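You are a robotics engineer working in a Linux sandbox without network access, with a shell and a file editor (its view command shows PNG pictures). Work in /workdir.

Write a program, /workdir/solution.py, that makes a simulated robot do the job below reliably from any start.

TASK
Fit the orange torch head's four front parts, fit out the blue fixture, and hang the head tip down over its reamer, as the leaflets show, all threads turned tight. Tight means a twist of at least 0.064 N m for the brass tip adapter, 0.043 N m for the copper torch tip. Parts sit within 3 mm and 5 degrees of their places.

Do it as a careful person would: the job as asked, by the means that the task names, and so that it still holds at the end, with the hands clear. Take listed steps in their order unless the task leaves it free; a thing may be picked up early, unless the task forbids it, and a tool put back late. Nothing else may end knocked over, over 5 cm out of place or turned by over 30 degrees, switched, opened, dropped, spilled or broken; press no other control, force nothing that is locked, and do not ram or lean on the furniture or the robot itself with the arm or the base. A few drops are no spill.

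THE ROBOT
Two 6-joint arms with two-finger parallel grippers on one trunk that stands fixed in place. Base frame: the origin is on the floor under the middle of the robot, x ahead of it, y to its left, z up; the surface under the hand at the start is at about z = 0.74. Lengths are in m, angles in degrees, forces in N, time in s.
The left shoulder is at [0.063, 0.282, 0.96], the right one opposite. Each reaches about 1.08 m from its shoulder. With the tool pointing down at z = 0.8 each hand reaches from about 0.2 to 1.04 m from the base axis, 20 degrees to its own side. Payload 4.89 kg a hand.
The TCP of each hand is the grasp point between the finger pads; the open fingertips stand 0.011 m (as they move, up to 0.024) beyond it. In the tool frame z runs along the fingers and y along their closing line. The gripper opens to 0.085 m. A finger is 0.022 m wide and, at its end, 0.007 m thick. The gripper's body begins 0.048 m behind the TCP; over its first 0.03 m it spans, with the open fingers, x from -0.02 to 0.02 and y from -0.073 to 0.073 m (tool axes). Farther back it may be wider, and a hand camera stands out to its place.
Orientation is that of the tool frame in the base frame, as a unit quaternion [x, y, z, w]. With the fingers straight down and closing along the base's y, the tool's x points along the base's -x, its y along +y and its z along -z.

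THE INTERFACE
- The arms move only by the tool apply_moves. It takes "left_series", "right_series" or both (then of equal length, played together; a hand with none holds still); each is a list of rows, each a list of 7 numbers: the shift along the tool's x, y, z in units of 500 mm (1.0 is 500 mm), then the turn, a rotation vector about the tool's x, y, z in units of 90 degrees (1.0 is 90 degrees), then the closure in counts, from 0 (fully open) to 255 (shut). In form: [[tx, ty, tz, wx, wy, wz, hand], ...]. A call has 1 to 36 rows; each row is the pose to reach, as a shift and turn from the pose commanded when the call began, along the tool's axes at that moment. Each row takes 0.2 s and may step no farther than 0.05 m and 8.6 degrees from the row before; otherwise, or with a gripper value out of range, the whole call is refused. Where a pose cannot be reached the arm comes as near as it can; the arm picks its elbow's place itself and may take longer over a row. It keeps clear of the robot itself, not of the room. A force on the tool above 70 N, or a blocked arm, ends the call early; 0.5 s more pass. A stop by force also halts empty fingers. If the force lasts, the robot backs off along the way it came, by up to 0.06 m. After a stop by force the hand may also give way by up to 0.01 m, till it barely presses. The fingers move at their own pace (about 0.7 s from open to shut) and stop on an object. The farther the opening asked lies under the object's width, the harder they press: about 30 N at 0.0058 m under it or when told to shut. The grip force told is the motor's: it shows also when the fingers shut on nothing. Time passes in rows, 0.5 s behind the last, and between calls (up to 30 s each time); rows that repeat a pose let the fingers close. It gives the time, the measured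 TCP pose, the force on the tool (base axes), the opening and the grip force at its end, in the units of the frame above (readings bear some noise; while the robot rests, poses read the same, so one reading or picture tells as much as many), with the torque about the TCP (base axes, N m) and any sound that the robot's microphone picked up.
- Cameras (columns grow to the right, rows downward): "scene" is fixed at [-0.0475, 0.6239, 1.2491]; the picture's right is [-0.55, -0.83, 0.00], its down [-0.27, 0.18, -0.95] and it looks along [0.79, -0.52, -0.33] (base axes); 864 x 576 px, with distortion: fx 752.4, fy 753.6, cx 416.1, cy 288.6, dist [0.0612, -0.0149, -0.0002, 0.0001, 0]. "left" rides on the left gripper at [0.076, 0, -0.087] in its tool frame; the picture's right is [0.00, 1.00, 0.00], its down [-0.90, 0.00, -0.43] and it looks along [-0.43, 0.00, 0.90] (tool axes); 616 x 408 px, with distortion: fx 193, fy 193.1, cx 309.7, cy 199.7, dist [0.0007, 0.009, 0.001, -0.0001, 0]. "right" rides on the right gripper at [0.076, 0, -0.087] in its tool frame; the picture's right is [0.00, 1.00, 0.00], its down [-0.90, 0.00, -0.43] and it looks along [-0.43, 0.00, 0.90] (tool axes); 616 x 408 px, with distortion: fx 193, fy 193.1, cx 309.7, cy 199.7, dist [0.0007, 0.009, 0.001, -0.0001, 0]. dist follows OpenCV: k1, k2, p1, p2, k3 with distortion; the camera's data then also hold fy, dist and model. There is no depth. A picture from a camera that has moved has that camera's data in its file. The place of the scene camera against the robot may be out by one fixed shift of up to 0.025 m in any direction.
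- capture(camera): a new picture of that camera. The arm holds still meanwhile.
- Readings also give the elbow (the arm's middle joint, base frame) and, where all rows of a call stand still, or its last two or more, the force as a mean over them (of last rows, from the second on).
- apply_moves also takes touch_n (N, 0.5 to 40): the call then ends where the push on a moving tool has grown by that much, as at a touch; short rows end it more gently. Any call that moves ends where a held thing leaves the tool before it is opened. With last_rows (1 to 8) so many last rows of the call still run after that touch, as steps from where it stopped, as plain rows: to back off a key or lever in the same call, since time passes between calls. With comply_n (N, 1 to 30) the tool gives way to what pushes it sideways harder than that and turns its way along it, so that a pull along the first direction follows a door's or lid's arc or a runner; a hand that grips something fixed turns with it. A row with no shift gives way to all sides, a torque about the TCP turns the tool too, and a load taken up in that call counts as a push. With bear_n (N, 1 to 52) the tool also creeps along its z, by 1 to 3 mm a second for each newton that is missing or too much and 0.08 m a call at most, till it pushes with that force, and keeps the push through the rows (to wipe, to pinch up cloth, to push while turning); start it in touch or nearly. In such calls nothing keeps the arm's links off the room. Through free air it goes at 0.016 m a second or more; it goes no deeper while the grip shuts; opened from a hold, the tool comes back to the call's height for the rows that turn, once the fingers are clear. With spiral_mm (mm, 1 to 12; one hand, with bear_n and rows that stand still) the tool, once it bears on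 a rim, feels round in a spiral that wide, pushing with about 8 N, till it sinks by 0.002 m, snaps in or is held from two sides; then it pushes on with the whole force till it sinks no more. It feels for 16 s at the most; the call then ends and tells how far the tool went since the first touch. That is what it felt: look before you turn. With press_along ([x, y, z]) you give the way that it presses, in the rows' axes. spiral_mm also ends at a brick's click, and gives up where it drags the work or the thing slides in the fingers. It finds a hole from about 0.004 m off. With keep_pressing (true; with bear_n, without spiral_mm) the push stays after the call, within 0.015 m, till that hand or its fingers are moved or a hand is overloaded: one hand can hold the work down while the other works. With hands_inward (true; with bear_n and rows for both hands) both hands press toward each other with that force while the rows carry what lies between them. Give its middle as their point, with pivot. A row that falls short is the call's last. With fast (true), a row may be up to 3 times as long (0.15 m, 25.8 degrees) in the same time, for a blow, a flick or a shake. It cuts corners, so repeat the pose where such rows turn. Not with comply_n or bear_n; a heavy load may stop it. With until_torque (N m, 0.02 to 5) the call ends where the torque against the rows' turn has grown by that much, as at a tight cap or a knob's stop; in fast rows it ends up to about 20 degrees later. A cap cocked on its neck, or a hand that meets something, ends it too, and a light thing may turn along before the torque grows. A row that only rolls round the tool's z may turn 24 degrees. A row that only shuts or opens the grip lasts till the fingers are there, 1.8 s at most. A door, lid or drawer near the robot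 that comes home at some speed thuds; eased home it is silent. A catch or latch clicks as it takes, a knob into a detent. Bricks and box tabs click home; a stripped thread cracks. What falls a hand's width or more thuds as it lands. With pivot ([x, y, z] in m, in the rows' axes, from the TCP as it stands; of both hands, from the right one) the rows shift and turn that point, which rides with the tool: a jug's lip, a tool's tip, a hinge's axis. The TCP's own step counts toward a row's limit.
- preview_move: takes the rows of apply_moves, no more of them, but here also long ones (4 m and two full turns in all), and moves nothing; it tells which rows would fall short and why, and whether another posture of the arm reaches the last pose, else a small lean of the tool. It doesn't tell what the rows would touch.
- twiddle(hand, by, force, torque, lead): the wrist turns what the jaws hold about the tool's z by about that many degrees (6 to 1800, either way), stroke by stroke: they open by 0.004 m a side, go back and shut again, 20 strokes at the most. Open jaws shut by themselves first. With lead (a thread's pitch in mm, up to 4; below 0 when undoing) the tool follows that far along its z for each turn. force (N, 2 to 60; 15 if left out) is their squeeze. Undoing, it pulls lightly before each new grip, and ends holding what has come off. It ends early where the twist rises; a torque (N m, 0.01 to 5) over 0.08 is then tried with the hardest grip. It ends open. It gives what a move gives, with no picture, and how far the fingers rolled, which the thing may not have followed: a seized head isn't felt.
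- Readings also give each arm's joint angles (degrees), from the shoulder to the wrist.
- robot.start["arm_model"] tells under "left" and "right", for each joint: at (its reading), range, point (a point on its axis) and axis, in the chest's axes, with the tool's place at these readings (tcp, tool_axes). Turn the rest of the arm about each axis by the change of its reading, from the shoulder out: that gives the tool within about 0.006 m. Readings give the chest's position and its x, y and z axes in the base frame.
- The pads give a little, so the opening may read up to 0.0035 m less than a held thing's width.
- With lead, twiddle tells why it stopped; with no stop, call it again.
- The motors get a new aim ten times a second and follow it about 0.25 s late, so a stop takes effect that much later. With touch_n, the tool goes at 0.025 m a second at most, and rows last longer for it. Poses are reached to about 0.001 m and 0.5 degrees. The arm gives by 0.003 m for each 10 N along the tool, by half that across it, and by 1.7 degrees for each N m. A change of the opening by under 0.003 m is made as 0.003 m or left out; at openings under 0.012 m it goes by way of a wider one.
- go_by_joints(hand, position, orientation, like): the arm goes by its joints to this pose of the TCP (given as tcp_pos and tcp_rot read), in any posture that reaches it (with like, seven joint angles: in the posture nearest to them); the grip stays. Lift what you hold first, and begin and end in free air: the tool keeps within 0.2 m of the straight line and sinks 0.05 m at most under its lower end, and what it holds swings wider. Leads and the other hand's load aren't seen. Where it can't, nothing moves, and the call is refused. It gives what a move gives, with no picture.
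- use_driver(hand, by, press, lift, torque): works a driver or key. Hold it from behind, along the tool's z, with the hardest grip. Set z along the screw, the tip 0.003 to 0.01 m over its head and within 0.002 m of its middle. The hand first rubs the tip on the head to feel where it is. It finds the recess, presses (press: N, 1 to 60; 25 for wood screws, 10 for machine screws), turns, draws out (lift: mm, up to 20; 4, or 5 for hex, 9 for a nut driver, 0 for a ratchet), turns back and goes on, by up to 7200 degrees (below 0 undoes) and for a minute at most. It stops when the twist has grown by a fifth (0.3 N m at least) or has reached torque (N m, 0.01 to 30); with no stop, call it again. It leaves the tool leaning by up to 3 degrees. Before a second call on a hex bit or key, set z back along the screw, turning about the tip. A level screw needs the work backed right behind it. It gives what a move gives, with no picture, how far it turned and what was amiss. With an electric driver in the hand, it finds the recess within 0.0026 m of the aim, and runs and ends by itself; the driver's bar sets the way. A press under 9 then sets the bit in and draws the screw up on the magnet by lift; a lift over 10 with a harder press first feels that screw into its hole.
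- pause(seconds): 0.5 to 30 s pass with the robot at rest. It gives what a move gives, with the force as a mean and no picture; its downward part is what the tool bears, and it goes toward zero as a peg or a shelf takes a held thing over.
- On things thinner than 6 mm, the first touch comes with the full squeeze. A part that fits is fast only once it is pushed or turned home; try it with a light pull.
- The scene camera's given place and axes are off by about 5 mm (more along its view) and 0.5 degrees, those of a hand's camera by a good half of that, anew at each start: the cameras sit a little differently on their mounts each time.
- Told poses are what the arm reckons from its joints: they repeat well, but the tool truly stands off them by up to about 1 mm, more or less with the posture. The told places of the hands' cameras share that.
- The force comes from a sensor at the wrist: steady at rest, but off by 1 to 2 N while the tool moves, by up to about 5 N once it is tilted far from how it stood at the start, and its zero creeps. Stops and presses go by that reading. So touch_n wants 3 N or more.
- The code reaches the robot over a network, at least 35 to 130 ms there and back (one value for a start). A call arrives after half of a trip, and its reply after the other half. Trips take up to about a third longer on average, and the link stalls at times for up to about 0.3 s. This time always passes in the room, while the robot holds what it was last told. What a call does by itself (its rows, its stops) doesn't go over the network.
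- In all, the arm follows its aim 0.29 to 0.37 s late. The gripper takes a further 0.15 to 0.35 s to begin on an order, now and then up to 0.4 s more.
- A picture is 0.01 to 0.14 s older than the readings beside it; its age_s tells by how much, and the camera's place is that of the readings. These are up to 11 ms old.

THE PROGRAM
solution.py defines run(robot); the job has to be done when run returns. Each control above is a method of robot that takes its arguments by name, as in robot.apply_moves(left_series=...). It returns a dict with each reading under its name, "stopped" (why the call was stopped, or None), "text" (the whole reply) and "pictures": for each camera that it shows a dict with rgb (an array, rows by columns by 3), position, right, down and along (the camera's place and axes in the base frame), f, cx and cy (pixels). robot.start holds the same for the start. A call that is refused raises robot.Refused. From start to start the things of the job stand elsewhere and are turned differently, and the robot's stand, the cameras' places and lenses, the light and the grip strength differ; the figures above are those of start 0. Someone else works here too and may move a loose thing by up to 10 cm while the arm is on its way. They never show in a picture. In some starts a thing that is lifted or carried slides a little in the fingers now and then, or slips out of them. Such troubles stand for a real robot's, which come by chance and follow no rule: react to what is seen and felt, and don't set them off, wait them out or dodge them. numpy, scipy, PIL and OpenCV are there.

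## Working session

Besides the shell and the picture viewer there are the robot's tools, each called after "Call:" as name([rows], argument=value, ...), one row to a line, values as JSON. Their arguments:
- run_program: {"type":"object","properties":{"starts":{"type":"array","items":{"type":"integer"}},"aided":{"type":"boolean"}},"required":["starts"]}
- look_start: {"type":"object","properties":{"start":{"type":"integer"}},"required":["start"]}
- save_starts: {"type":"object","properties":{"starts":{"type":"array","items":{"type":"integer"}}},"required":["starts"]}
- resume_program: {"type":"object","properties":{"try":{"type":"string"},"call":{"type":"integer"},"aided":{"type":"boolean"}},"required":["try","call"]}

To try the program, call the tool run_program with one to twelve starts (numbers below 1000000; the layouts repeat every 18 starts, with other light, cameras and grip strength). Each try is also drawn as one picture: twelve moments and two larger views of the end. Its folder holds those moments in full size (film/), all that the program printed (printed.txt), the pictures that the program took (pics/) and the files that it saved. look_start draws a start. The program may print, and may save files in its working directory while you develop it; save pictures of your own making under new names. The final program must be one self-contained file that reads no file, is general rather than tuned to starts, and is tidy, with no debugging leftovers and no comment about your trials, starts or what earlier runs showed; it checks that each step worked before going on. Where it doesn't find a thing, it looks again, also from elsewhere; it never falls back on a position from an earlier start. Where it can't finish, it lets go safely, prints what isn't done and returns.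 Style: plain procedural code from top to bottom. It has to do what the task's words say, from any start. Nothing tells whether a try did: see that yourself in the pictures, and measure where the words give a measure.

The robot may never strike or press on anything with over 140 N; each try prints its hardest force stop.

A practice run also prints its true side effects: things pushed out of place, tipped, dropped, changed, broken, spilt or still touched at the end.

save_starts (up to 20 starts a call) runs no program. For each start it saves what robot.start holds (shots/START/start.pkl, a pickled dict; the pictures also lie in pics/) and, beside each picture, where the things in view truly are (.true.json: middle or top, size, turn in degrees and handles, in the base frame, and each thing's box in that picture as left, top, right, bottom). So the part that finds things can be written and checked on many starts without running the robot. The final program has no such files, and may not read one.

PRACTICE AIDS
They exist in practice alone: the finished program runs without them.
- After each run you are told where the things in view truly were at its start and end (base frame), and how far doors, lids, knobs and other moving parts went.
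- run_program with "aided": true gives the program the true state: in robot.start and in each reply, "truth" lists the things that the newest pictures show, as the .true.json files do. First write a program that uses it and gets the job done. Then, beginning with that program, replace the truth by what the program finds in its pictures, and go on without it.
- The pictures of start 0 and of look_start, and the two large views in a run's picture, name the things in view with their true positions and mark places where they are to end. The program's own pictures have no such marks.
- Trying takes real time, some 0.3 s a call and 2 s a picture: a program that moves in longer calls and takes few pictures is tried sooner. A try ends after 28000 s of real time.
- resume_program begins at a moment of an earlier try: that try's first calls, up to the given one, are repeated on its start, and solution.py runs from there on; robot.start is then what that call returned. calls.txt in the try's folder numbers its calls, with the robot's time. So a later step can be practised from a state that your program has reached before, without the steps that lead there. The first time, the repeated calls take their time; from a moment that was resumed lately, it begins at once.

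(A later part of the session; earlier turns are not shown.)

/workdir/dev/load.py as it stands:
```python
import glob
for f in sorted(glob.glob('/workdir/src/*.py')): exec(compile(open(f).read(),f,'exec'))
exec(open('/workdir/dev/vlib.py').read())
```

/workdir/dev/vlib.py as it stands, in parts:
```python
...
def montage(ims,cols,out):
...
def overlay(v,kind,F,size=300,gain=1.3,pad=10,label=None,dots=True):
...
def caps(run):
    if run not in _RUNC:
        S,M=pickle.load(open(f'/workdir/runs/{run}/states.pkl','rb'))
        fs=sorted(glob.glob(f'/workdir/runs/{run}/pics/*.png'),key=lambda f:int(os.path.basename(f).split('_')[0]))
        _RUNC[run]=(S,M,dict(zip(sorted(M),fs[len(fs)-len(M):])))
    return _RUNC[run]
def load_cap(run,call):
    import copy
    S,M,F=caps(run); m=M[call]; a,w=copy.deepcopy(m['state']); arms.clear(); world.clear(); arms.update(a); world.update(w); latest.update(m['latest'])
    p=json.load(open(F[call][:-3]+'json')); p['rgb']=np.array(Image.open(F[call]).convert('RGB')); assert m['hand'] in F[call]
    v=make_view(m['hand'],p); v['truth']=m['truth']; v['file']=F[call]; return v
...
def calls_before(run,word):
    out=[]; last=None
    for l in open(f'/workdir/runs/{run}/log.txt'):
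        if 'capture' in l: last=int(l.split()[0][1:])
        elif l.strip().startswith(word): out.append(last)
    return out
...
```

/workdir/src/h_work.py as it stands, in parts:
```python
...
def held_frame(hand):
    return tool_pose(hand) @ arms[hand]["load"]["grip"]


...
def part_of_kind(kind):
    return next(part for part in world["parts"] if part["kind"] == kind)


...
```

Call:
run_program(starts=[116,117,118,119,120,121,122,123])

```text
start 116: the program ran to its end; ended at 3135 s after 249 calls; force stops 0; side effects: none; picture: runs/026_start116/film.png
truly, at the start (base frame, m): reamer middle [0.48, 0.325, 0.763], turned -90.0 degrees; head rest middle [0.449, -0.222, 0.8], turned -116.0 degrees; yellow spatter cup middle [0.363, -0.316, 0.757], turned -88.0 degrees; silver reserve nozzle middle [0.331, -0.2, 0.776], turned 47.0 degrees; silver reserve nozzle middle [0.533, -0.434, 0.776], turned -116.0 degrees; silver reserve nozzle middle [0.522, -0.275, 0.776], turned -115.0 degrees; orange torch head middle [0.444, 0.266, 0.837], turned 84.0 degrees; brass spray cup middle [0.582, -0.237, 0.753], turned -88.0 degrees; brass tip adapter middle [0.518, 0.122, 0.756], turned 63.0 degrees; white gas diffuser middle [0.364, 0.507, 0.751], turned 142.0 degrees; copper torch tip middle [0.48, 0.375, 0.766], turned -90.0 degrees; copper torch nozzle middle [0.54, 0.266, 0.776], turned 119.0 degrees; fixture leaflet middle [0.736, -0.228, 0.873], turned -92.0 degrees; torch head leaflet middle [0.718, 0.346, 0.873], turned -98.0 degrees
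truly, at the end (base frame, m): reamer middle [0.48, 0.325, 0.763], turned -90.0 degrees; head rest middle [0.449, -0.222, 0.8], turned -116.0 degrees; small oil flask middle [0.221, -0.083, 0.786], turned 167.0 degrees; yellow spatter cup middle [0.363, -0.316, 0.757], turned -88.0 degrees; silver reserve nozzle middle [0.331, -0.2, 0.776], turned 47.0 degrees; silver reserve nozzle middle [0.533, -0.434, 0.776], turned -116.0 degrees; silver reserve nozzle middle [0.522, -0.275, 0.776], turned -115.0 degrees; orange torch head middle [0.425, 0.185, 0.853], turned 88.0 degrees; brass spray cup middle [0.582, -0.237, 0.753], turned -88.0 degrees; brass tip adapter middle [0.425, 0.185, 0.958], turned -31.0 degrees; white gas diffuser middle [0.364, 0.507, 0.751], turned 142.0 degrees; copper torch tip middle [0.48, 0.375, 0.766], turned -90.0 degrees; copper torch nozzle middle [0.54, 0.266, 0.776], turned 119.0 degrees
adapter: stopped in row 6 (left hand): the held thing left the tool; the commanded pose is now the measured on #67
adapter: its thread did not come tight #140
adapter: its thread did not come tight #152
adapter: its thread did not come tight #164
adapter: its thread did not come tight #177
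adapter: its thread did not come tight #191
adapter: its thread did not come tight #206
adapter: its thread did not come tight #221
adapter: its thread did not come tight #235
adapter: its thread did not come tight #248
Stopped: the adapter could not be fitted #248
Not known to be in place: adapter, diffuser, tip, nozzle, reamer, rest, spray cup, flask, spatter cup, reserve #249

start 117: the program ran to its end; ended at 885 s after 338 calls; force stops 0; side effects: none; picture: runs/026_start117/film.png
truly, at the start (base frame, m): reamer middle [0.79, 0.221, 0.759], turned 129.0 degrees; head rest middle [0.888, -0.003, 0.8], turned -54.0 degrees; small oil flask middle [0.751, -0.278, 0.786], turned -110.0 degrees; yellow spatter cup middle [0.843, -0.271, 0.757], turned 0.0 degrees; silver reserve nozzle middle [0.629, 0.072, 0.776], turned 137.0 degrees; silver reserve nozzle middle [0.63, -0.159, 0.776], turned -119.0 degrees; silver reserve nozzle middle [0.613, -0.001, 0.776], turned 168.0 degrees; orange torch head middle [0.775, 0.135, 0.853], turned -90.0 degrees; brass spray cup middle [0.816, -0.326, 0.753], turned -98.0 degrees; brass tip adapter middle [0.567, 0.179, 0.756], turned 93.0 degrees; white gas diffuser middle [0.638, 0.196, 0.751], turned 5.0 degrees; copper torch tip middle [0.83, 0.325, 0.766], turned -90.0 degrees; copper torch nozzle middle [0.764, 0.457, 0.776], turned 82.0 degrees
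truly, at the end (base frame, m): reamer middle [0.8, 0.015, 0.832], turned 84.0 degrees; head rest middle [0.8, 0.014, 0.87], turned -66.0 degrees; small oil flask middle [0.822, -0.151, 0.802], turned -96.0 degrees; yellow spatter cup middle [0.732, -0.152, 0.773], turned 90.0 degrees; silver reserve nozzle middle [0.715, 0.045, 0.792], turned 121.0 degrees; silver reserve nozzle middle [0.714, -0.069, 0.792], turned -104.0 degrees; silver reserve nozzle middle [0.715, -0.012, 0.792], turned -148.0 degrees; orange torch head middle [0.801, 0.015, 1.005], turned 2.0 degrees; brass spray cup middle [0.8, -0.062, 0.823], turned 24.0 degrees; copper torch nozzle middle [0.801, 0.015, 0.894], turned 174.0 degrees
All done. #338

start 118: the program ran to its end; ended at 925 s after 351 calls; force stops 0; side effects: none; picture: runs/026_start118/film.png
truly, at the start (base frame, m): reamer middle [0.735, 0.336, 0.759], turned -141.0 degrees; head rest middle [0.528, -0.229, 0.8], turned 93.0 degrees; small oil flask middle [0.848, 0.09, 0.786], turned 2.0 degrees; yellow spatter cup middle [0.589, -0.406, 0.757], turned 109.0 degrees; silver reserve nozzle middle [0.544, -0.059, 0.776], turned 99.0 degrees; silver reserve nozzle middle [0.79, -0.125, 0.776], turned 107.0 degrees; silver reserve nozzle middle [0.521, -0.429, 0.776], turned -6.0 degrees; orange torch head middle [0.675, 0.235, 0.853], turned -90.0 degrees; brass spray cup middle [0.656, -0.159, 0.753], turned 90.0 degrees; brass tip adapter middle [0.58, 0.334, 0.756], turned -83.0 degrees; white gas diffuser middle [0.561, 0.52, 0.751], turned -137.0 degrees; copper torch tip middle [0.73, 0.425, 0.766], turned -90.0 degrees; copper torch nozzle middle [0.805, 0.297, 0.776], turned -146.0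 degrees
truly, at the end (base frame, m): reamer middle [0.7, 0.115, 0.832], turned -156.0 degrees; head rest middle [0.701, 0.115, 0.87], turned 124.0 degrees; small oil flask middle [0.722, -0.05, 0.802], turned 2.0 degrees; yellow spatter cup middle [0.633, -0.052, 0.773], turned 90.0 degrees; silver reserve nozzle middle [0.615, 0.031, 0.792], turned 54.0 degrees; silver reserve nozzle middle [0.615, 0.145, 0.792], turned 122.0 degrees; silver reserve nozzle middle [0.615, 0.087, 0.792], turned 39.0 degrees; orange torch head middle [0.7, 0.114, 1.005], turned -84.0 degrees; brass spray cup middle [0.7, 0.038, 0.823], turned 165.0 degrees; copper torch nozzle middle [0.7, 0.114, 0.894], turned -91.0 degrees
diffuser: stopped in row 6 (left hand): the held thing left the tool; the commanded pose is now the measured o #77
All done. #351

start 119: the program ran to its end; ended at 1117 s after 393 calls; force stops 0; side effects: none; picture: runs/026_start119/film.png
truly, at the start (base frame, m): reamer middle [0.78, 0.325, 0.763], turned -90.0 degrees; head rest middle [0.836, -0.027, 0.8], turned 98.0 degrees; small oil flask middle [0.793, -0.289, 0.786], turned 144.0 degrees; yellow spatter cup middle [0.648, -0.405, 0.757], turned -131.0 degrees; silver reserve nozzle middle [0.847, -0.166, 0.776], turned 165.0 degrees; silver reserve nozzle middle [0.638, -0.192, 0.776], turned -124.0 degrees; silver reserve nozzle middle [0.585, -0.217, 0.776], turned -20.0 degrees; orange torch head middle [0.714, 0.39, 0.766], turned 136.0 degrees; brass spray cup middle [0.714, -0.23, 0.753], turned -113.0 degrees; brass tip adapter middle [0.589, 0.408, 0.756], turned 147.0 degrees; white gas diffuser middle [0.899, 0.041, 0.751], turned -7.0 degrees; copper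 torch tip middle [0.78, 0.375, 0.766], turned -90.0 degrees; copper torch nozzle middle [0.66, 0.453, 0.753], turned 37.0 degrees; fixture leaflet middle [1.002, -0.259, 0.873], turned -91.0 degrees
truly, at the end (base frame, m): reamer middle [0.75, 0.065, 0.832], turned -105.0 degrees; head rest middle [0.75, 0.065, 0.87], turned 113.0 degrees; small oil flask middle [0.772, -0.1, 0.802], turned 159.0 degrees; yellow spatter cup middle [0.682, -0.102, 0.773], turned 90.0 degrees; silver reserve nozzle middle [0.665, -0.019, 0.792], turned -165.0 degrees; silver reserve nozzle middle [0.665, 0.094, 0.792], turned -123.0 degrees; silver reserve nozzle middle [0.664, 0.038, 0.792], turned 85.0 degrees; orange torch head middle [0.75, 0.064, 1.005], turned -133.0 degrees; brass spray cup middle [0.75, -0.012, 0.823], turned -37.0 degrees; copper torch nozzle middle [0.75, 0.064, 0.894], turned 30.0 degrees
All done. #393

start 120: the program ran to its end; ended at 1081 s after 390 calls; force stops 0; side effects: none; picture: runs/026_start120/film.png
truly, at the start (base frame, m): reamer middle [0.821, 0.227, 0.752], turned 24.0 degrees; head rest middle [0.568, -0.106, 0.8], turned -55.0 degrees; small oil flask middle [0.828, -0.344, 0.786], turned 178.0 degrees; yellow spatter cup middle [0.617, -0.428, 0.757], turned 172.0 degrees; silver reserve nozzle middle [0.756, -0.293, 0.776], turned 147.0 degrees; silver reserve nozzle middle [0.666, -0.018, 0.776], turned 146.0 degrees; silver reserve nozzle middle [0.577, -0.234, 0.776], turned 54.0 degrees; orange torch head middle [0.775, 0.135, 0.853], turned -90.0 degrees; brass spray cup middle [0.698, -0.426, 0.753], turned -70.0 degrees; brass tip adapter middle [0.96, 0.05, 0.756], turned 154.0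 degrees; white gas diffuser middle [0.891, 0.216, 0.751], turned 105.0 degrees; copper torch tip middle [0.809, 0.36, 0.754], turned 18.0 degrees; copper torch nozzle middle [0.608, 0.188, 0.776], turned 166.0 degrees
truly, at the end (base frame, m): reamer middle [0.8, 0.015, 0.832], turned -160.0 degrees; head rest middle [0.8, 0.015, 0.87], turned -70.0 degrees; small oil flask middle [0.822, -0.149, 0.802], turned -167.0 degrees; yellow spatter cup middle [0.732, -0.151, 0.773], turned 90.0 degrees; silver reserve nozzle middle [0.715, 0.045, 0.792], turned 177.0 degrees; silver reserve nozzle middle [0.715, -0.012, 0.792], turned -168.0 degrees; silver reserve nozzle middle [0.715, -0.069, 0.792], turned 98.0 degrees; orange torch head middle [0.801, 0.015, 1.005], turned 1.0 degrees; brass spray cup middle [0.8, -0.062, 0.823], turned -25.0 degrees; copper torch nozzle middle [0.8, 0.015, 0.894], turned 104.0 degrees
reamer: it is no longer where it was #192
All done. #390

start 121: the program ran to its end; ended at 961 s after 355 calls; force stops 0; side effects: none; picture: runs/026_start121/film.png
truly, at the start (base frame, m): reamer middle [0.731, 0.375, 0.763], turned -92.0 degrees; head rest middle [0.642, -0.176, 0.8], turned -29.0 degrees; small oil flask middle [0.778, -0.31, 0.786], turned -88.0 degrees; yellow spatter cup middle [0.749, -0.148, 0.757], turned -138.0 degrees; silver reserve nozzle middle [0.473, -0.187, 0.776], turned 12.0 degrees; silver reserve nozzle middle [0.487, -0.056, 0.776], turned -50.0 degrees; silver reserve nozzle middle [0.817, -0.248, 0.776], turned 129.0 degrees; orange torch head middle [0.533, 0.443, 0.766], turned 170.0 degrees; brass spray cup middle [0.621, -0.378, 0.753], turned -64.0 degrees;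 brass tip adapter middle [0.616, 0.296, 0.756], turned 85.0 degrees; white gas diffuser middle [0.499, 0.153, 0.751], turned -137.0 degrees; copper torch tip middle [0.73, 0.425, 0.766], turned -90.0 degrees; copper torch nozzle middle [0.493, 0.443, 0.776], turned 65.0 degrees
truly, at the end (base frame, m): reamer middle [0.7, 0.115, 0.832], turned -113.0 degrees; head rest middle [0.699, 0.115, 0.87], turned 1.0 degrees; small oil flask middle [0.722, -0.051, 0.802], turned -73.0 degrees; yellow spatter cup middle [0.632, -0.052, 0.773], turned -90.0 degrees; silver reserve nozzle middle [0.615, 0.145, 0.792], turned 117.0 degrees; silver reserve nozzle middle [0.615, 0.088, 0.792], turned -6.0 degrees; silver reserve nozzle middle [0.615, 0.031, 0.792], turned 174.0 degrees; orange torch head middle [0.699, 0.114, 1.005], turned 135.0 degrees; brass spray cup middle [0.7, 0.038, 0.823], turned -19.0 degrees; copper torch nozzle middle [0.699, 0.114, 0.894], turned 99.0 degrees
All done. #355

start 122: the program ran to its end; ended at 964 s after 355 calls; force stops 0; side effects: none; picture: runs/026_start122/film.png
truly, at the start (base frame, m): reamer middle [0.773, 0.279, 0.753], turned 63.0 degrees; head rest middle [0.696, -0.351, 0.8], turned 82.0 degrees; small oil flask middle [0.79, -0.365, 0.786], turned 41.0 degrees; yellow spatter cup middle [0.65, -0.465, 0.757], turned -169.0 degrees; silver reserve nozzle middle [0.58, -0.181, 0.776], turned -159.0 degrees; silver reserve nozzle middle [0.878, -0.44, 0.776], turned 106.0 degrees; silver reserve nozzle middle [0.639, -0.025, 0.776], turned -177.0 degrees; orange torch head middle [0.775, 0.135, 0.853], turned -90.0 degrees; brass spray cup middle [0.907, -0.146, 0.753], turned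 65.0 degrees; brass tip adapter middle [1.002, 0.052, 0.756], turned -4.0 degrees; white gas diffuser middle [0.567, 0.286, 0.751], turned -103.0 degrees; copper torch tip middle [0.825, 0.363, 0.754], turned -81.0 degrees; copper torch nozzle middle [0.737, 0.404, 0.776], turned 59.0 degrees
truly, at the end (base frame, m): reamer middle [0.8, 0.015, 0.832], turned -139.0 degrees; head rest middle [0.8, 0.015, 0.87], turned 97.0 degrees; small oil flask middle [0.822, -0.15, 0.802], turned 56.0 degrees; yellow spatter cup middle [0.732, -0.152, 0.773], turned 90.0 degrees; silver reserve nozzle middle [0.714, -0.069, 0.792], turned -145.0 degrees; silver reserve nozzle middle [0.715, -0.012, 0.792], turned 165.0 degrees; silver reserve nozzle middle [0.714, 0.045, 0.792], turned 168.0 degrees; orange torch head middle [0.8, 0.015, 1.005], turned 1.0 degrees; brass spray cup middle [0.8, -0.062, 0.823], turned 93.0 degrees; copper torch nozzle middle [0.8, 0.015, 0.894], turned -164.0 degrees
All done. #355

start 123: the program ran to its end; ended at 905 s after 346 calls; force stops 0; side effects: none; picture: runs/026_start123/film.png
truly, at the start (base frame, m): reamer middle [0.583, 0.15, 0.759], turned 66.0 degrees; head rest middle [0.739, -0.245, 0.8], turned -6.0 degrees; small oil flask middle [0.465, -0.375, 0.786], turned -37.0 degrees; yellow spatter cup middle [0.483, -0.265, 0.757], turned 126.0 degrees; silver reserve nozzle middle [0.666, -0.431, 0.776], turned 20.0 degrees; silver reserve nozzle middle [0.731, -0.496, 0.776], turned 64.0 degrees; silver reserve nozzle middle [0.555, -0.505, 0.776], turned -33.0 degrees; orange torch head middle [0.625, 0.035, 0.853], turned -90.0 degrees; brass spray cup middle [0.744, -0.17, 0.753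], turned -153.0 degrees; brass tip adapter middle [0.496, 0.076, 0.756], turned 136.0 degrees; white gas diffuser middle [0.635, 0.215, 0.751], turned -98.0 degrees; copper torch tip middle [0.711, 0.235, 0.745], turned -75.0 degrees; copper torch nozzle middle [0.647, 0.308, 0.776], turned 17.0 degrees; torch head leaflet middle [0.881, 0.205, 0.873], turned -89.0 degrees; fixture leaflet middle [0.926, -0.384, 0.873], turned -96.0 degrees
truly, at the end (base frame, m): reamer middle [0.65, -0.085, 0.832], turned 36.0 degrees; head rest middle [0.65, -0.085, 0.87], turned 8.0 degrees; small oil flask middle [0.672, -0.25, 0.802], turned -37.0 degrees; yellow spatter cup middle [0.582, -0.252, 0.773], turned 90.0 degrees; silver reserve nozzle middle [0.565, -0.055, 0.792], turned 49.0 degrees; silver reserve nozzle middle [0.564, -0.112, 0.792], turned 109.0 degrees; silver reserve nozzle middle [0.565, -0.169, 0.792], turned 12.0 degrees; orange torch head middle [0.651, -0.086, 1.005], turned -42.0 degrees; brass spray cup middle [0.65, -0.162, 0.823], turned -108.0 degrees; copper torch nozzle middle [0.651, -0.086, 0.894], turned -122.0 degrees
All done. #346
```

```bash
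cd /workdir && python3 dev/brief.py '026*' | cut -c1-600; awk '/MARK adapter 68/{f=1} f{print} /#153 /{exit}' runs/026_start116/log.txt | grep -v capture | cut -c1-330 | tail -62
```

```text
== 026_start116: | head#41 | adapt#57 seat l c4 0° pre0.26[0] <adapter: the held thing left the tool> | adapt#68 insp adapt lay r c10 180° slid1/12° | adapt#95 stand r c9 -60° | adapt#110 tw900? tw900? tw900? tw900? tw900? <adapter: its thread did not come tight> | adapt#140 tw900? tw900? tw900? tw900? tw900? <adapter: its thread did not come tight> | adapt#152 tw900? tw900? tw900? tw900? tw900? <adapter: its thread did not come tight> | adapt#164 tw900? tw900? tw900? tw900? tw900? <adapter: its thread did not come tight> | adapt#177 tw900? tw900? tw900? tw900? tw900? <adapter: its thread did 
== 026_start117: insp tip | adapt#47 tw766 tw1 | diffu#74 snap | tip#99 tw792 tw1 | nozzl#123 snap | reame#150 | rest#167 stand r c3 30° | rest#181 | spray#201 snap | flask#226 | spatt#244 p2 | reser#264 | reser#283 | reser#301 | torch#316 <All done.> <END real 936>
== 026_start118: | adapt#41 tw774 tw1 | diffu#67 <diffuser: the held thing left the tool> | diffu#78 insp diffu snap | tip#118 tw773 tw1 | nozzl#143 snap | reame#167 slid2/0° z3 | rest#183 | spray#203 snap | flask#232 | spatt#250 slid3/0° | reser#271 | reser#290 | reser#311 | torch#329 <All done.> <END real 933>
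== 026_start119: insp head insp nozzl insp tip | head#59 seat l c6 55° | adapt#74 tw754 tw152 tw0 | diffu#104 stand l c5 -20° | diffu#120 snap | tip#147 tw779 tw1 | nozzl#174 stand l c8 -75° | nozzl#188 snap | reame#215 | rest#230 seat r c5 -0° <SLOW choose_grasp 36> | spray#251 seated0.51 snap seated0.52 | flask#274 | spatt#294 seated0.53 | reser#310 pre0.30[0] | reser#329 | reser#347 seated0.54 | torch#369 <All done.> <END real 1192>
== 026_start120: <SLOW sightings 12> insp reame insp tip | adapt#53 stand r c5 -30° slid3/-3° | adapt#68 tw763 tw0 | diffu#95 snap | tip#118 tw754 tw1 | nozzl#143 snap | reame#173 stand l c14 -75° | reame#190 pre-0.03[0] <reamer: it is no longer where it was> | reame#192 insp reame stand r c8 -75° slid4/2° | reame#218 slid3/1° z3 | rest#237 | spray#253 snap | flask#281 | spatt#297 | reser#314 | reser#332 | reser#351 | torch#370 <All done.> <END real 1112>
== 026_start121: insp head insp reser | head#54 lay l c12 90° | head#69 seat l c4 45° | adapt#87 tw762 tw0 | diffu#113 snap | tip#140 tw774 tw13 | nozzl#165 snap | reame#189 | rest#203 | spray#218 snap | flask#244 | spatt#259 | reser#274 | reser#295 | reser#316 | torch#332 <All done.> <END real 1006>
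== 026_start122: <SLOW sightings 15> insp reame insp tip | adapt#53 stand l c7 45° | adapt#67 tw772 tw0 | diffu#91 snap | tip#114 seat l c11 -0° tw762 tw38 | nozzl#141 snap | reame#168 stand l c10 -75° | reame#181 slid2/-0° | rest#196 | spray#212 snap | flask#239 | spatt#255 p2 | reser#277 | reser#297 | reser#316 | torch#335 <All done.> <END real 1040>
== 026_start123: insp tip | adapt#47 tw772 tw0 | diffu#72 snap | tip#100 lay l c12 90° pre0.23[0] | tip#114 stand r c8 -45° | tip#131 tw778 tw1 | nozzl#159 snap | reame#188 | rest#202 | spray#219 snap | flask#245 | spatt#261 | reser#275 | reser#290 | reser#308 | torch#324 <All done.> <END real 956>
   #98 t220  r n3 [0.5799, 0.082, 0.7943] F[0.0, -0.6, -0.3] w32.3 g0 
   #99 t221 {'touch_n': 8} r n1 [0.5788, 0.0815, 0.7933] F[-0.5, -0.7, -0.5] w32.3 g0 
   #100 t222 {'touch_n': 8} r n1 [0.5795, 0.082, 0.7931] F[-0.7, -0.6, -0.1] w32.3 g0 
   #101 t224 {'touch_n': 6} r n8 [0.5884, 0.0704, 0.7685] F[-0.9, -0.6, -0.2] w32.3 g0 
   #102 t226  r n1 [0.5884, 0.0704, 0.7685] F[-0.7, -1.0, -0.4] w13.5 g39 
   #104 t228  r n6 [0.5884, 0.0704, 0.8037] F[-0.6, -0.8, -0.7] w13.5 g39 
   #105 t233  r n22 [0.5831, -0.0918, 0.795] F[-1.4, 1.5, 1.0] w13.5 g39 
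  inhand adapter [-10.2  -0.   31.5] lean -59.9 side -0.0 -> [-12.   -0.1  32.1] lean -59.8 side -0.0 shares 0.91 0.98 [579.5 -71.2 784.6] tilt 0.2 az -64
   #107 t236 {'touch_n': 5} r n8 [0.5822, -0.0922, 0.7715] F[-1.8, 1.5, 0.3] w13.5 g39 
   #108 t239 {'touch_n': 3} r n15 [0.5826, -0.0927, 0.7649] F[-1.2, 1.9, 2.1] w13.5 g39 stopped in row 11 (right hand): TOUCH
   #109 t240  r n1 [0.5826, -0.0927, 0.7649] F[-1.4, 1.5, 1.3] w23.8 g0 
   #110 t242  r n5 [0.5898, -0.1348, 0.7906] F[-1.4, 1.7, 1.0] w23.8 g0 
MARK adapter 110 real 261
  grasp adapter seat left cost 0.6 room 0.02 [-0.  -0.  34.5] lean 0.0 side 0.0
   #111 t248  r n20 [0.3993, -0.5175, 1.1213] F[-0.3, 0.6, -0.7] w23.8 g0 
   #112 t254  l n27 [0.5794, -0.0718, 0.8247] F[-0.3, 0.0, 0.0] w32.0 g0 
  pregrasp adapter like 0.69 moved [-0.2  0.3  0. ] [578.8 -71.8 756. ] tilt 0.0 az -170
   #114 t256  l n3 [0.5793, -0.0715, 0.8052] F[0.2, 0.4, -0.2] w32.0 g0 
   #115 t257 {'touch_n': 8} l n1 [0.5786, -0.0723, 0.804] F[-0.2, 0.2, 0.1] w32.0 g0 
   #116 t258 {'touch_n': 8} l n1 [0.5787, -0.0723, 0.804] F[-0.3, 0.3, -0.2] w32.0 g0 
   #117 t259 {'touch_n': 8} l n1 [0.5785, -0.0713, 0.8039] F[-0.2, 0.2, -0.3] w32.0 g0 
   #118 t261 {'touch_n': 6} l n8 [0.5791, -0.0721, 0.7751] F[-0.3, -0.2, -0.2] w32.0 g0 
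   #119 t262  l n1 [0.579, -0.072, 0.7751] F[-0.3, -0.2, 0.0] w11.9 g39 
   #121 t264  l n6 [0.5785, -0.0716, 0.8102] F[-0.1, -0.1, -1.2] w11.9 g38 
   #122 t268  l n14 [0.4261, 0.1856, 1.014] F[0.0, -0.1, -0.7] w11.9 g39 
  inhand adapter [-0.1  0.5 35.1] lean -0.1 side -0.0 -> [-0.2  0.8 34.7] lean -0.1 side -0.0 shares 0.96 0.96 [426.7 184.9 995.3] tilt 0.6 az 75
  seat adapter [-0.4 -0.   0. ] share 0.63
   #124 t270  l n4 [0.4252, 0.1848, 0.9901] F[-0.4, 0.3, -0.4] w11.9 g40 
   #125 t275 {'touch_n': 6} l n24 [0.425, 0.1848, 0.9772] F[0.0, 0.4, 0.2] w11.9 g38 stopped in row 22 (left hand): TOUCH
  peck adapter [ 0.1 -0.1  0.5]
   #126 t302 twiddle{'by': 300, 'force': 20, 'torque': 0.11, 'lead': 1.0} l n0 [0.4252, 0.1849, 0.9773] F[-0.4, 0.0, -0.5] w19.1 g0 fingers rolled: 300.0 | strokes: 3
   #127 t303  l n1 [0.4252, 0.1849, 0.9773] F[-0.4, -0.1, -0.6] w24.1 g0 
   #128 t304  l n5 [0.4248, 0.185, 1.0269] F[0.2, 0.0, -1.1] w24.1 g0 
   #129 t307  l n10 [0.4254, 0.1847, 1.0293] F[-0.1, -0.2, -0.4] w24.1 g0 
  seated adapter share 0.89 [0.2 0.1 0.7] [426.  184.5 958.7] tilt 0.5 az -129
   #131 t309  l n3 [0.4266, 0.1846, 1.0275] F[-0.3, -0.1, -0.6] w24.1 g0 
   #132 t310  l n3 [0.4258, 0.1845, 1.0072] F[0.1, -0.3, -0.1] w24.1 g0 
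   #133 t312 {'touch_n': 6} l n8 [0.4262, 0.1844, 0.9769] F[-0.3, 0.1, -0.1] w24.1 g0 
   #134 t372 twiddle{'by': 900, 'force': 20, 'torque': 0.11, 'lead': 1.0} l n0 [0.4258, 0.1843, 0.9787] F[-0.3, -0.1, -0.5] w19.1 g0 fingers rolled: 900.0 | strokes: 6
   #135 t432 twiddle{'by': 900, 'force': 20, 'torque': 0.11, 'lead': 1.0} l n0 [0.4253, 0.184, 0.9804] F[-0.1, -0.3, -1.1] w19.1 g0 fingers rolled: 900.0 | strokes: 6
   #136 t492 twiddle{'by': 900, 'force': 20, 'torque': 0.11, 'lead': 1.0} l n0 [0.4256, 0.1848, 0.9815] F[-0.3, -0.1, -0.7] w19.1 g0 fingers rolled: 900.0 | strokes: 6
   #137 t552 twiddle{'by': 900, 'force': 20, 'torque': 0.11, 'lead': 1.0} l n0 [0.4262, 0.185, 0.9837] F[0.0, -0.1, -1.0] w19.1 g0 fingers rolled: 900.0 | strokes: 6
   #138 t613 twiddle{'by': 900, 'force': 20, 'torque': 0.11, 'lead': 1.0} l n0 [0.4263, 0.1848, 0.9828] F[0.1, 0.2, -0.5] w19.1 g0 fingers rolled: 900.0 | strokes: 6
   #139 t614  l n1 [0.4263, 0.1848, 0.9828] F[0.0, 0.1, -0.5] w24.1 g0 
   #140 t616  l n5 [0.4261, 0.1851, 1.033] F[-0.3, 0.4, -0.8] w24.1 g0 
PRINT adapter: its thread did not come tight
MARK adapter 140 real 629
   #141 t618  l n3 [0.4258, 0.1839, 1.0297] F[0.1, 0.0, -0.6] w24.1 g0 
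  seated adapter share 0.84 [-0.6 -0.1  0.7] [425.2 184.4 958.7] tilt 0.5 az -130
   #143 t619  l n3 [0.4252, 0.1842, 1.0278] F[0.0, 0.2, -0.3] w24.1 g0 
   #144 t620  l n3 [0.4254, 0.1841, 1.0071] F[0.0, 0.5, -0.5] w24.1 g0 
   #145 t623 {'touch_n': 6} l n8 [0.4255, 0.1849, 0.977] F[-0.2, 0.3, -0.1] w24.1 g0 
   #146 t683 twiddle{'by': 900, 'force': 20, 'torque': 0.11, 'lead': 1.0} l n0 [0.4255, 0.1848, 0.979] F[0.1, 0.4, -0.8] w19.1 g0 fingers rolled: 900.0 | strokes: 6
   #147 t745 twiddle{'by': 900, 'force': 20, 'torque': 0.11, 'lead': 1.0} l n0 [0.4247, 0.1853, 0.9806] F[0.0, 0.0, -0.6] w19.1 g0 fingers rolled: 900.0 | strokes: 6
   #148 t805 twiddle{'by': 900, 'force': 20, 'torque': 0.11, 'lead': 1.0} l n0 [0.4247, 0.1852, 0.9822] F[-0.1, 0.2, -0.4] w19.1 g0 fingers rolled: 900.0 | strokes: 6
   #149 t866 twiddle{'by': 900, 'force': 20, 'torque': 0.11, 'lead': 1.0} l n0 [0.4232, 0.1843, 0.9836] F[0.5, 0.2, -0.4] w19.1 g0 fingers rolled: 900.0 | strokes: 6
   #150 t927 twiddle{'by': 900, 'force': 20, 'torque': 0.11, 'lead': 1.0} l n0 [0.4248, 0.1841, 0.986] F[0.4, -0.1, -0.2] w19.1 g0 fingers rolled: 900.0 | strokes: 6
   #151 t929  l n1 [0.4248, 0.1841, 0.986] F[0.4, 0.0, -0.1] w24.1 g0 
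   #152 t930  l n5 [0.424, 0.1842, 1.0359] F[0.4, -0.1, -0.7] w24.1 g0 
PRINT adapter: its thread did not come tight
MARK adapter 152 real 914
   #153 t932  l n3 [0.4252, 0.1838, 1.0295] F[0.4, 0.3, -0.1] w24.1 g0 
```

```bash
cd /workdir && for d in runs/0{18,19,20,21,22,23,25,26}_*; do [ -f $d/log.txt ] && awk -v d=$d '/pregrasp (adapter|diffuser).*tilt 90/{l[$2]=1} /peck (adapter|diffuser)/{z=$0; sub(/.*peck [a-z]+ /,"",z); p[$2]=z} /^MARK/{k=$2} k=="diffuser"&&/snap/{s=1} END{if(l["adapter"]||l["diffuser"]||!s) print d,"lying A",l["adapter"],p["adapter"],"D",l["diffuser"],p["diffuser"],"snap",s}' $d/log.txt; done; grep -h "peck adapter" runs/02[256]*/log.txt | awk '{printf "%s ",$NF}'; echo;  grep -h "peck diffuser" runs/02[256]*/log.txt | awk '{printf "%s ",$NF}'; echo; grep -h "peck tip" runs/02[256]*/log.txt | awk '{printf "%s ",$NF}'
cat > /tmp/s4.py <<'E'
exec(open('/workdir/dev/load.py').read())
ims=[]
for run,k in (('026_start116','adapter'),('026_start117','adapter'),('023_start41','diffuser'),('026_start117','diffuser')):
    c=calls_before(run,'seat '+k)[0]; S,M,_=caps(run); c0=max(x for x in M if x<c); c00=max(x for x in M if x<c0)
    v=load_cap(run,c00); p=part_of_kind(k); ims.append(overlay(v,k,p['frame'],340,label=run,dots=False,gain=1.1))
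    for cc in (c0,c):
        v=load_cap(run,cc); ims.append(overlay(v,k,held_frame(v['hand']),340,label=run,dots=False,gain=1.1))
    cc=calls_before(run,'pregrasp '+k)[-2 if run in('026_start116','023_start41') else 0]; cc=min(x for x in M if x>cc); v=load_cap(run,cc); ims.append(overlay(v,k,held_frame(v['hand']),340,label=run,dots=False,gain=1.1))
montage(ims,4,'/workdir/v/a.png')
E
python3 /tmp/s4.py
```

```text
runs/018_start4 lying A 1 [0.5 0.1 3.1] D  [0.2 0.1 1.6] snap 1
runs/019_start0 lying A   D   snap 
runs/019_start10 lying A   D   snap 
runs/019_start12 lying A   D   snap 
runs/019_start16 lying A   D   snap 
runs/019_start17 lying A   D   snap 
runs/019_start2 lying A   D   snap 
runs/019_start7 lying A   D   snap 
runs/019_start9 lying A   D   snap 
runs/020_start27 lying A  [-0.3  0.4  3.2] D 1 [ 0.  -0.4  1.3] snap 1
runs/021_start22 lying A 1 [1.3 0.5 2.5] D  [-0.  -0.1  1. ] snap 1
runs/023_start40 lying A 1 [ 1.  -0.2  2.7] D  [-0.5  0.   1.1] snap 1
runs/023_start41 lying A  [0.1 0.  3.5] D 1 [-0.3  0.3  0.1] snap 
runs/023_start47 lying A  [ 1.1 -0.7  2.4] D 1 [-0.1 -0.6  1.4] snap 1
runs/025_start112 lying A 1 [ 0.6 -0.2  3.1] D  [-0.2 -0.1  0.5] snap 1
runs/026_start116 lying A 1 [ 0.1 -0.1  0.5] D   snap 
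3.5] ] 3.6] 2.8] 3.9] 3.6] 3.7] 2.5] ] 3.2] 4.2] 3.7] ] 3.1] 3.4] 3.6] 3.5] 0.5] 3.3] 3.5] 3.7] 3.8] 3.7] 3.5] 3.9] 
1.8] ] 1.5] 1.8] 1.4] 32.3] 1.5] 1.5] 31.2] 31.2] 0.5] 1.2] 0.8] ] 1.7] 0.5] 1.1] 1.5] 1.6] 0.6] 1.6] 1.4] ] 1.3] 1.1] 0.9] 
3.7] 3.9] 3.7] 3.3] 3.5] ] 3.8] ] 3.9] 3.5] 3.4] 3.3] 3.4] 3.8] 4.5] 3.3] 3.5] 3.6] 3.4] 3.4] 3.5] ] 3.5] (1360, 1360)
```

View /workdir/v/a.png

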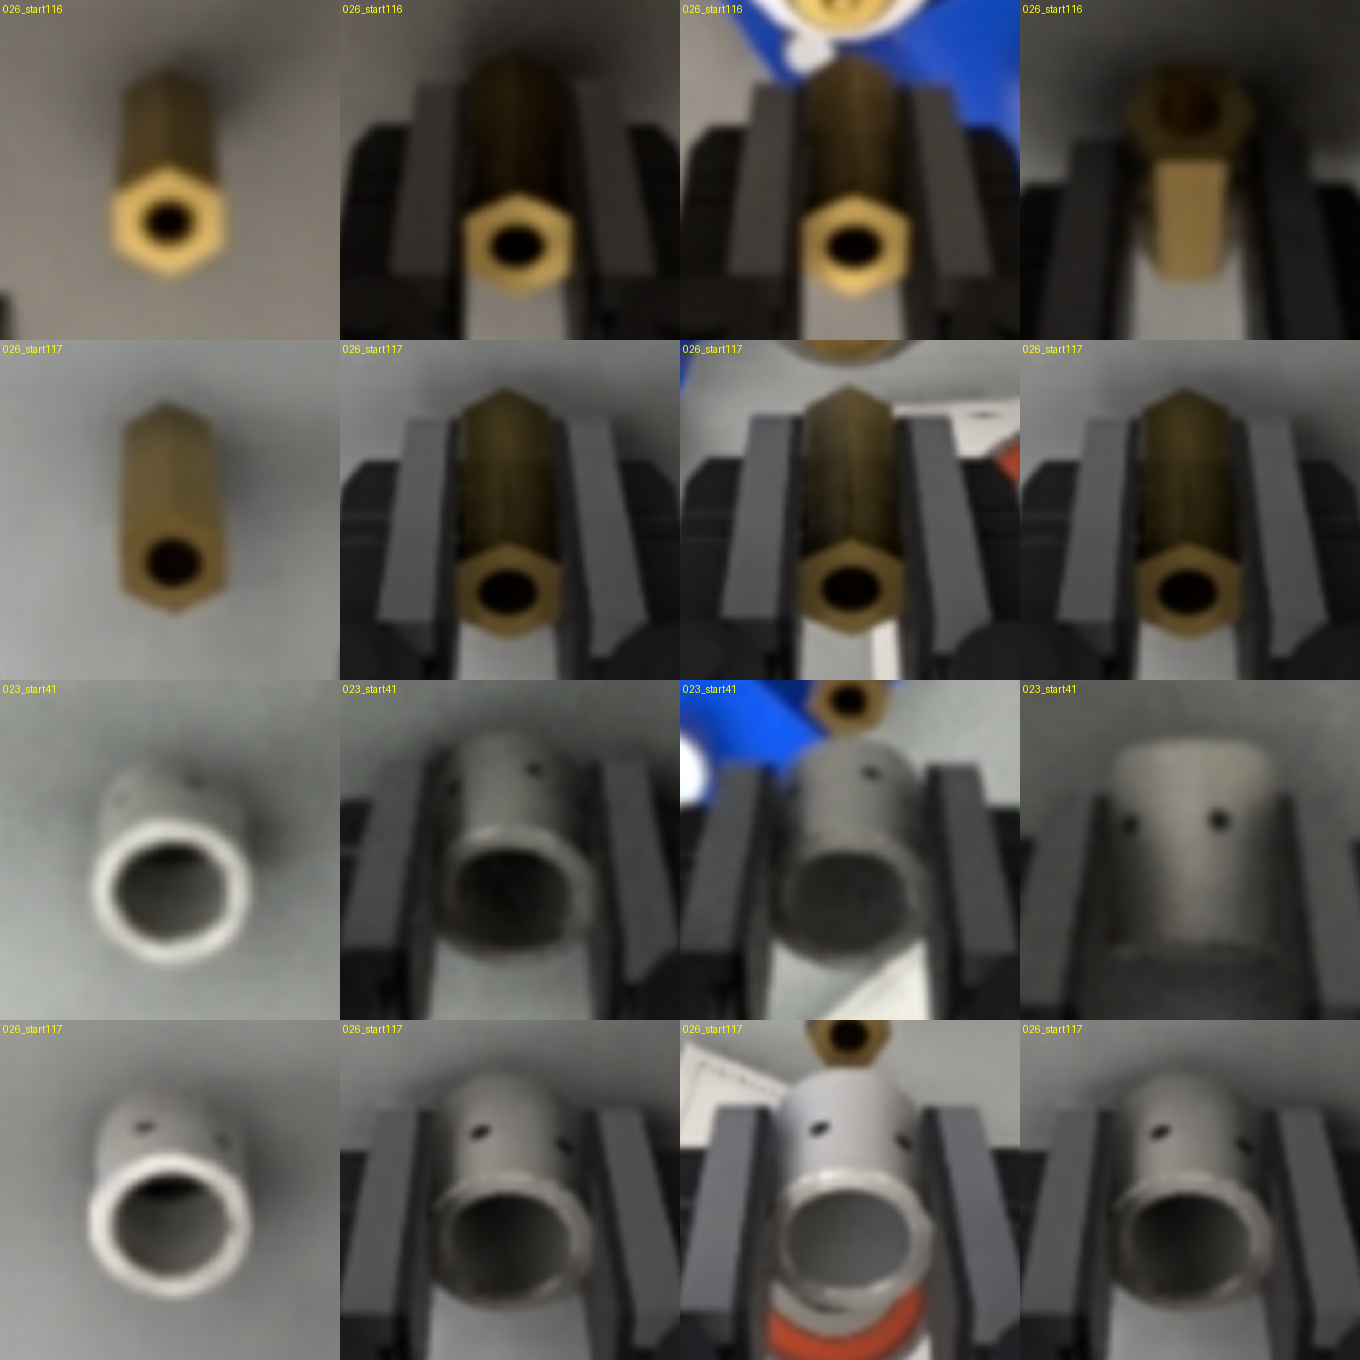

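```bash
cd /workdir && grep "pregrasp adapter\|seated adapter" runs/018_start4/log.txt runs/021_start22/log.txt runs/023_start40/log.txt runs/025_start112/log.txt runs/026_start116/log.txt | cut -c6-200 | grep -v "116.*seated"; grep "pregrasp diff\|seated diff" runs/020_start27/log.txt runs/023_start41/log.txt | cut -c6-200; grep -h "true tilt 1[5-9][0-9]" runs/0*/log.txt | grep "adapter\|diffuser" | cut -c1-160 | head
```

```text
018_start4/log.txt:  pregrasp adapter like 0.40 moved [0.8 0.3 0. ] [443.2 329.2 745.8] tilt 90.0 az 17 ERR [ 0.2  1.2 -0.2] true tilt 90
018_start4/log.txt:  pregrasp adapter like 0.70 moved [ 0.  -0.4  0. ] [400.  135.1 756. ] tilt 0.0 az 81 ERR [ 0.  -0.9  0. ] true tilt 0
018_start4/log.txt:  seated adapter share 0.76 [0.7 0.2 2.5] [574.9 135.7 960.5] tilt 0.1 az 95 ERR [0.9 0.7 0.5] true tilt 0
018_start4/log.txt:  seated adapter share 0.64 [ 1.2 -0.2  0.1] [575.4 135.4 958.1] tilt 0.1 az 60 ERR [0.4 0.4 0.1] true tilt 0
021_start22/log.txt:  pregrasp adapter like 0.42 moved [ 1.2 -0.1  0. ] [443.5 328.3 745.9] tilt 90.0 az 17 ERR [ 0.5  0.3 -0.1] true tilt 90
021_start22/log.txt:  pregrasp adapter like 0.56 moved [-0.2 -1.  -0. ] [400.5 120.  756. ] tilt 0.0 az -9 ERR [ 0.5  0.  -0. ] true tilt 0
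021_start22/log.txt:  seated adapter share 0.73 [ 0.1 -0.   1.9] [575.8 134.7 959.9] tilt 0.1 az 127 ERR [ 0.8 -0.3 -0.1] true tilt 0
021_start22/log.txt:  seated adapter share 0.71 [-0.1  0.3 -0. ] [575.6 135.1 958. ] tilt 0.1 az 109 ERR [ 0.6  0.1 -0. ] true tilt 0
023_start40/log.txt:  pregrasp adapter like 0.48 moved [ 0.6 -0.2  0. ] [444.  325.2 746.1] tilt 90.0 az 22 ERR [-0.   0.2  0.1] true tilt 90
023_start40/log.txt:  pregrasp adapter like 0.75 moved [-0.3 -0.5  0. ] [399.8 134.9 756. ] tilt 0.0 az 12 ERR [-0.2 -0.1  0. ] true tilt 0
023_start40/log.txt:  seated adapter share 0.78 [ 0.1 -0.4  2.1] [574.9 134.6 960.1] tilt 0.3 az -69 ERR [-0.1 -0.4  0.1] true tilt 0
023_start40/log.txt:  seated adapter share 0.78 [ 0.1 -0.   0. ] [575.  135.1 958. ] tilt 0.3 az -68 ERR [-0.   0.1  0. ] true tilt 0
025_start112/log.txt:  pregrasp adapter like 0.42 moved [0.6 0.5 0. ] [443.3 328.7 746.3] tilt 90.0 az 17
025_start112/log.txt:  pregrasp adapter like 0.61 moved [ 1.  -0.2  0. ] [401.2 134.1 756. ] tilt 0.0 az 11
025_start112/log.txt:  seated adapter share 0.80 [ 1.  -0.   2.4] [575.8 134.9 960.4] tilt 0.2 az -155
025_start112/log.txt:  seated adapter share 0.75 [ 1.  -0.2  0. ] [575.8 134.7 958. ] tilt 0.2 az -152
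026_start116/log.txt:  pregrasp adapter like 0.26 moved [1.  0.4 0. ] [518.4 122.2 756.1] tilt 0.0 az 5
026_start116/log.txt:  pregrasp adapter like 0.40 moved [-2.3 -1.4  0.1] [523.  144.5 746.1] tilt 90.0 az -78
026_start116/log.txt:  pregrasp adapter like 0.61 moved [-0.7 -0.2 -0. ] [594.4  63.2 746.2] tilt 89.8 az 130
026_start116/log.txt:  pregrasp adapter like 0.69 moved [-0.2  0.3  0. ] [578.8 -71.8 756. ] tilt 0.0 az -170
020_start27/log.txt:  pregrasp diffuser like 0.70 moved [-0.3 -0.  -0. ] [638.6 195.6 750.9] tilt 0.0 az -135 ERR [ 0.6 -0.4 -0.1] true tilt 0
020_start27/log.txt:  pregrasp diffuser like 0.64 moved [0.5 0.1 0. ] [560.3 187.7 750.1] tilt 90.0 az 5 ERR [ 1.3 -0.3  0.1] true tilt 90
020_start27/log.txt:  pregrasp diffuser like 0.67 moved [ 0.3 -0.4 -0. ] [585.5 163.4 751. ] tilt 0.0 az -110 ERR [ 0.5 -0.6 -0. ] true tilt 0
020_start27/log.txt:  seated diffuser share 0.80 [ 0.8 -0.3  1.3] [775.8 134.4 954.3] tilt 0.3 az -169 ERR [ 0.8 -0.6  0.3] true tilt 0
020_start27/log.txt:  seated diffuser share 0.89 [0.8 0.  0. ] [775.7 134.7 953. ] tilt 0.4 az -167 ERR [ 0.7 -0.3  0. ] true tilt 0
023_start41/log.txt:  pregrasp diffuser like 0.68 moved [ 0.3  0.1 -0. ] [580.6 278.  751. ] tilt 0.0 az -92 ERR [ 0.6 -0.   0. ] true tilt 0
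023_start41/log.txt:  pregrasp diffuser like 0.52 moved [-0.5 -1.2 -0.1] [578.2 300.8 750.1] tilt 90.0 az -87 ERR [ 0.2 -1.2  0.1] true tilt 90
023_start41/log.txt:  pregrasp diffuser like 0.69 moved [ 1.1 -0.3 -0. ] [486.8 159.5 751. ] tilt 0.0 az -110 ERR [ 0.8 -0.5 -0. ] true tilt 180
023_start41/log.txt:  seated diffuser share 0.71 [-0.1  0.   0.1] [675.3  85.  953.1] tilt 0.3 az 179 ERR [0.3 0.  0.1] true tilt 180
023_start41/log.txt:  seated diffuser share 0.69 [-0.1  0.1  0. ] [675.3  85.2 953. ] tilt 0.3 az 172 ERR [0.3 0.2 0. ] true tilt 180
  inhand diffuser [ 7.9  0.  30.9] lean 45.1 side -0.0 -> [ 7.9  0.  30.8] lean 45.1 side 0.0 shares 0.70 0.90 [485.3 160.9 780.4] tilt 0.1 az 119 ERR [-0.7  0.
  pregrasp diffuser like 0.69 moved [ 1.1 -0.3 -0. ] [486.8 159.5 751. ] tilt 0.0 az -110 ERR [ 0.8 -0.5 -0. ] true tilt 180
  inhand diffuser [ 0.1  0.  28.9] lean 0.2 side -0.0 -> [-0.  -0.  28.7] lean 0.2 side -0.0 shares 0.65 0.69 [ 676.2   85.4 1014.6] tilt 0.4 az -16 ERR [ 1.2 -
  seated diffuser share 0.71 [-0.1  0.   0.1] [675.3  85.  953.1] tilt 0.3 az 179 ERR [0.3 0.  0.1] true tilt 180
  seated diffuser share 0.69 [-0.1  0.1  0. ] [675.3  85.2 953. ] tilt 0.3 az 172 ERR [0.3 0.2 0. ] true tilt 180
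```

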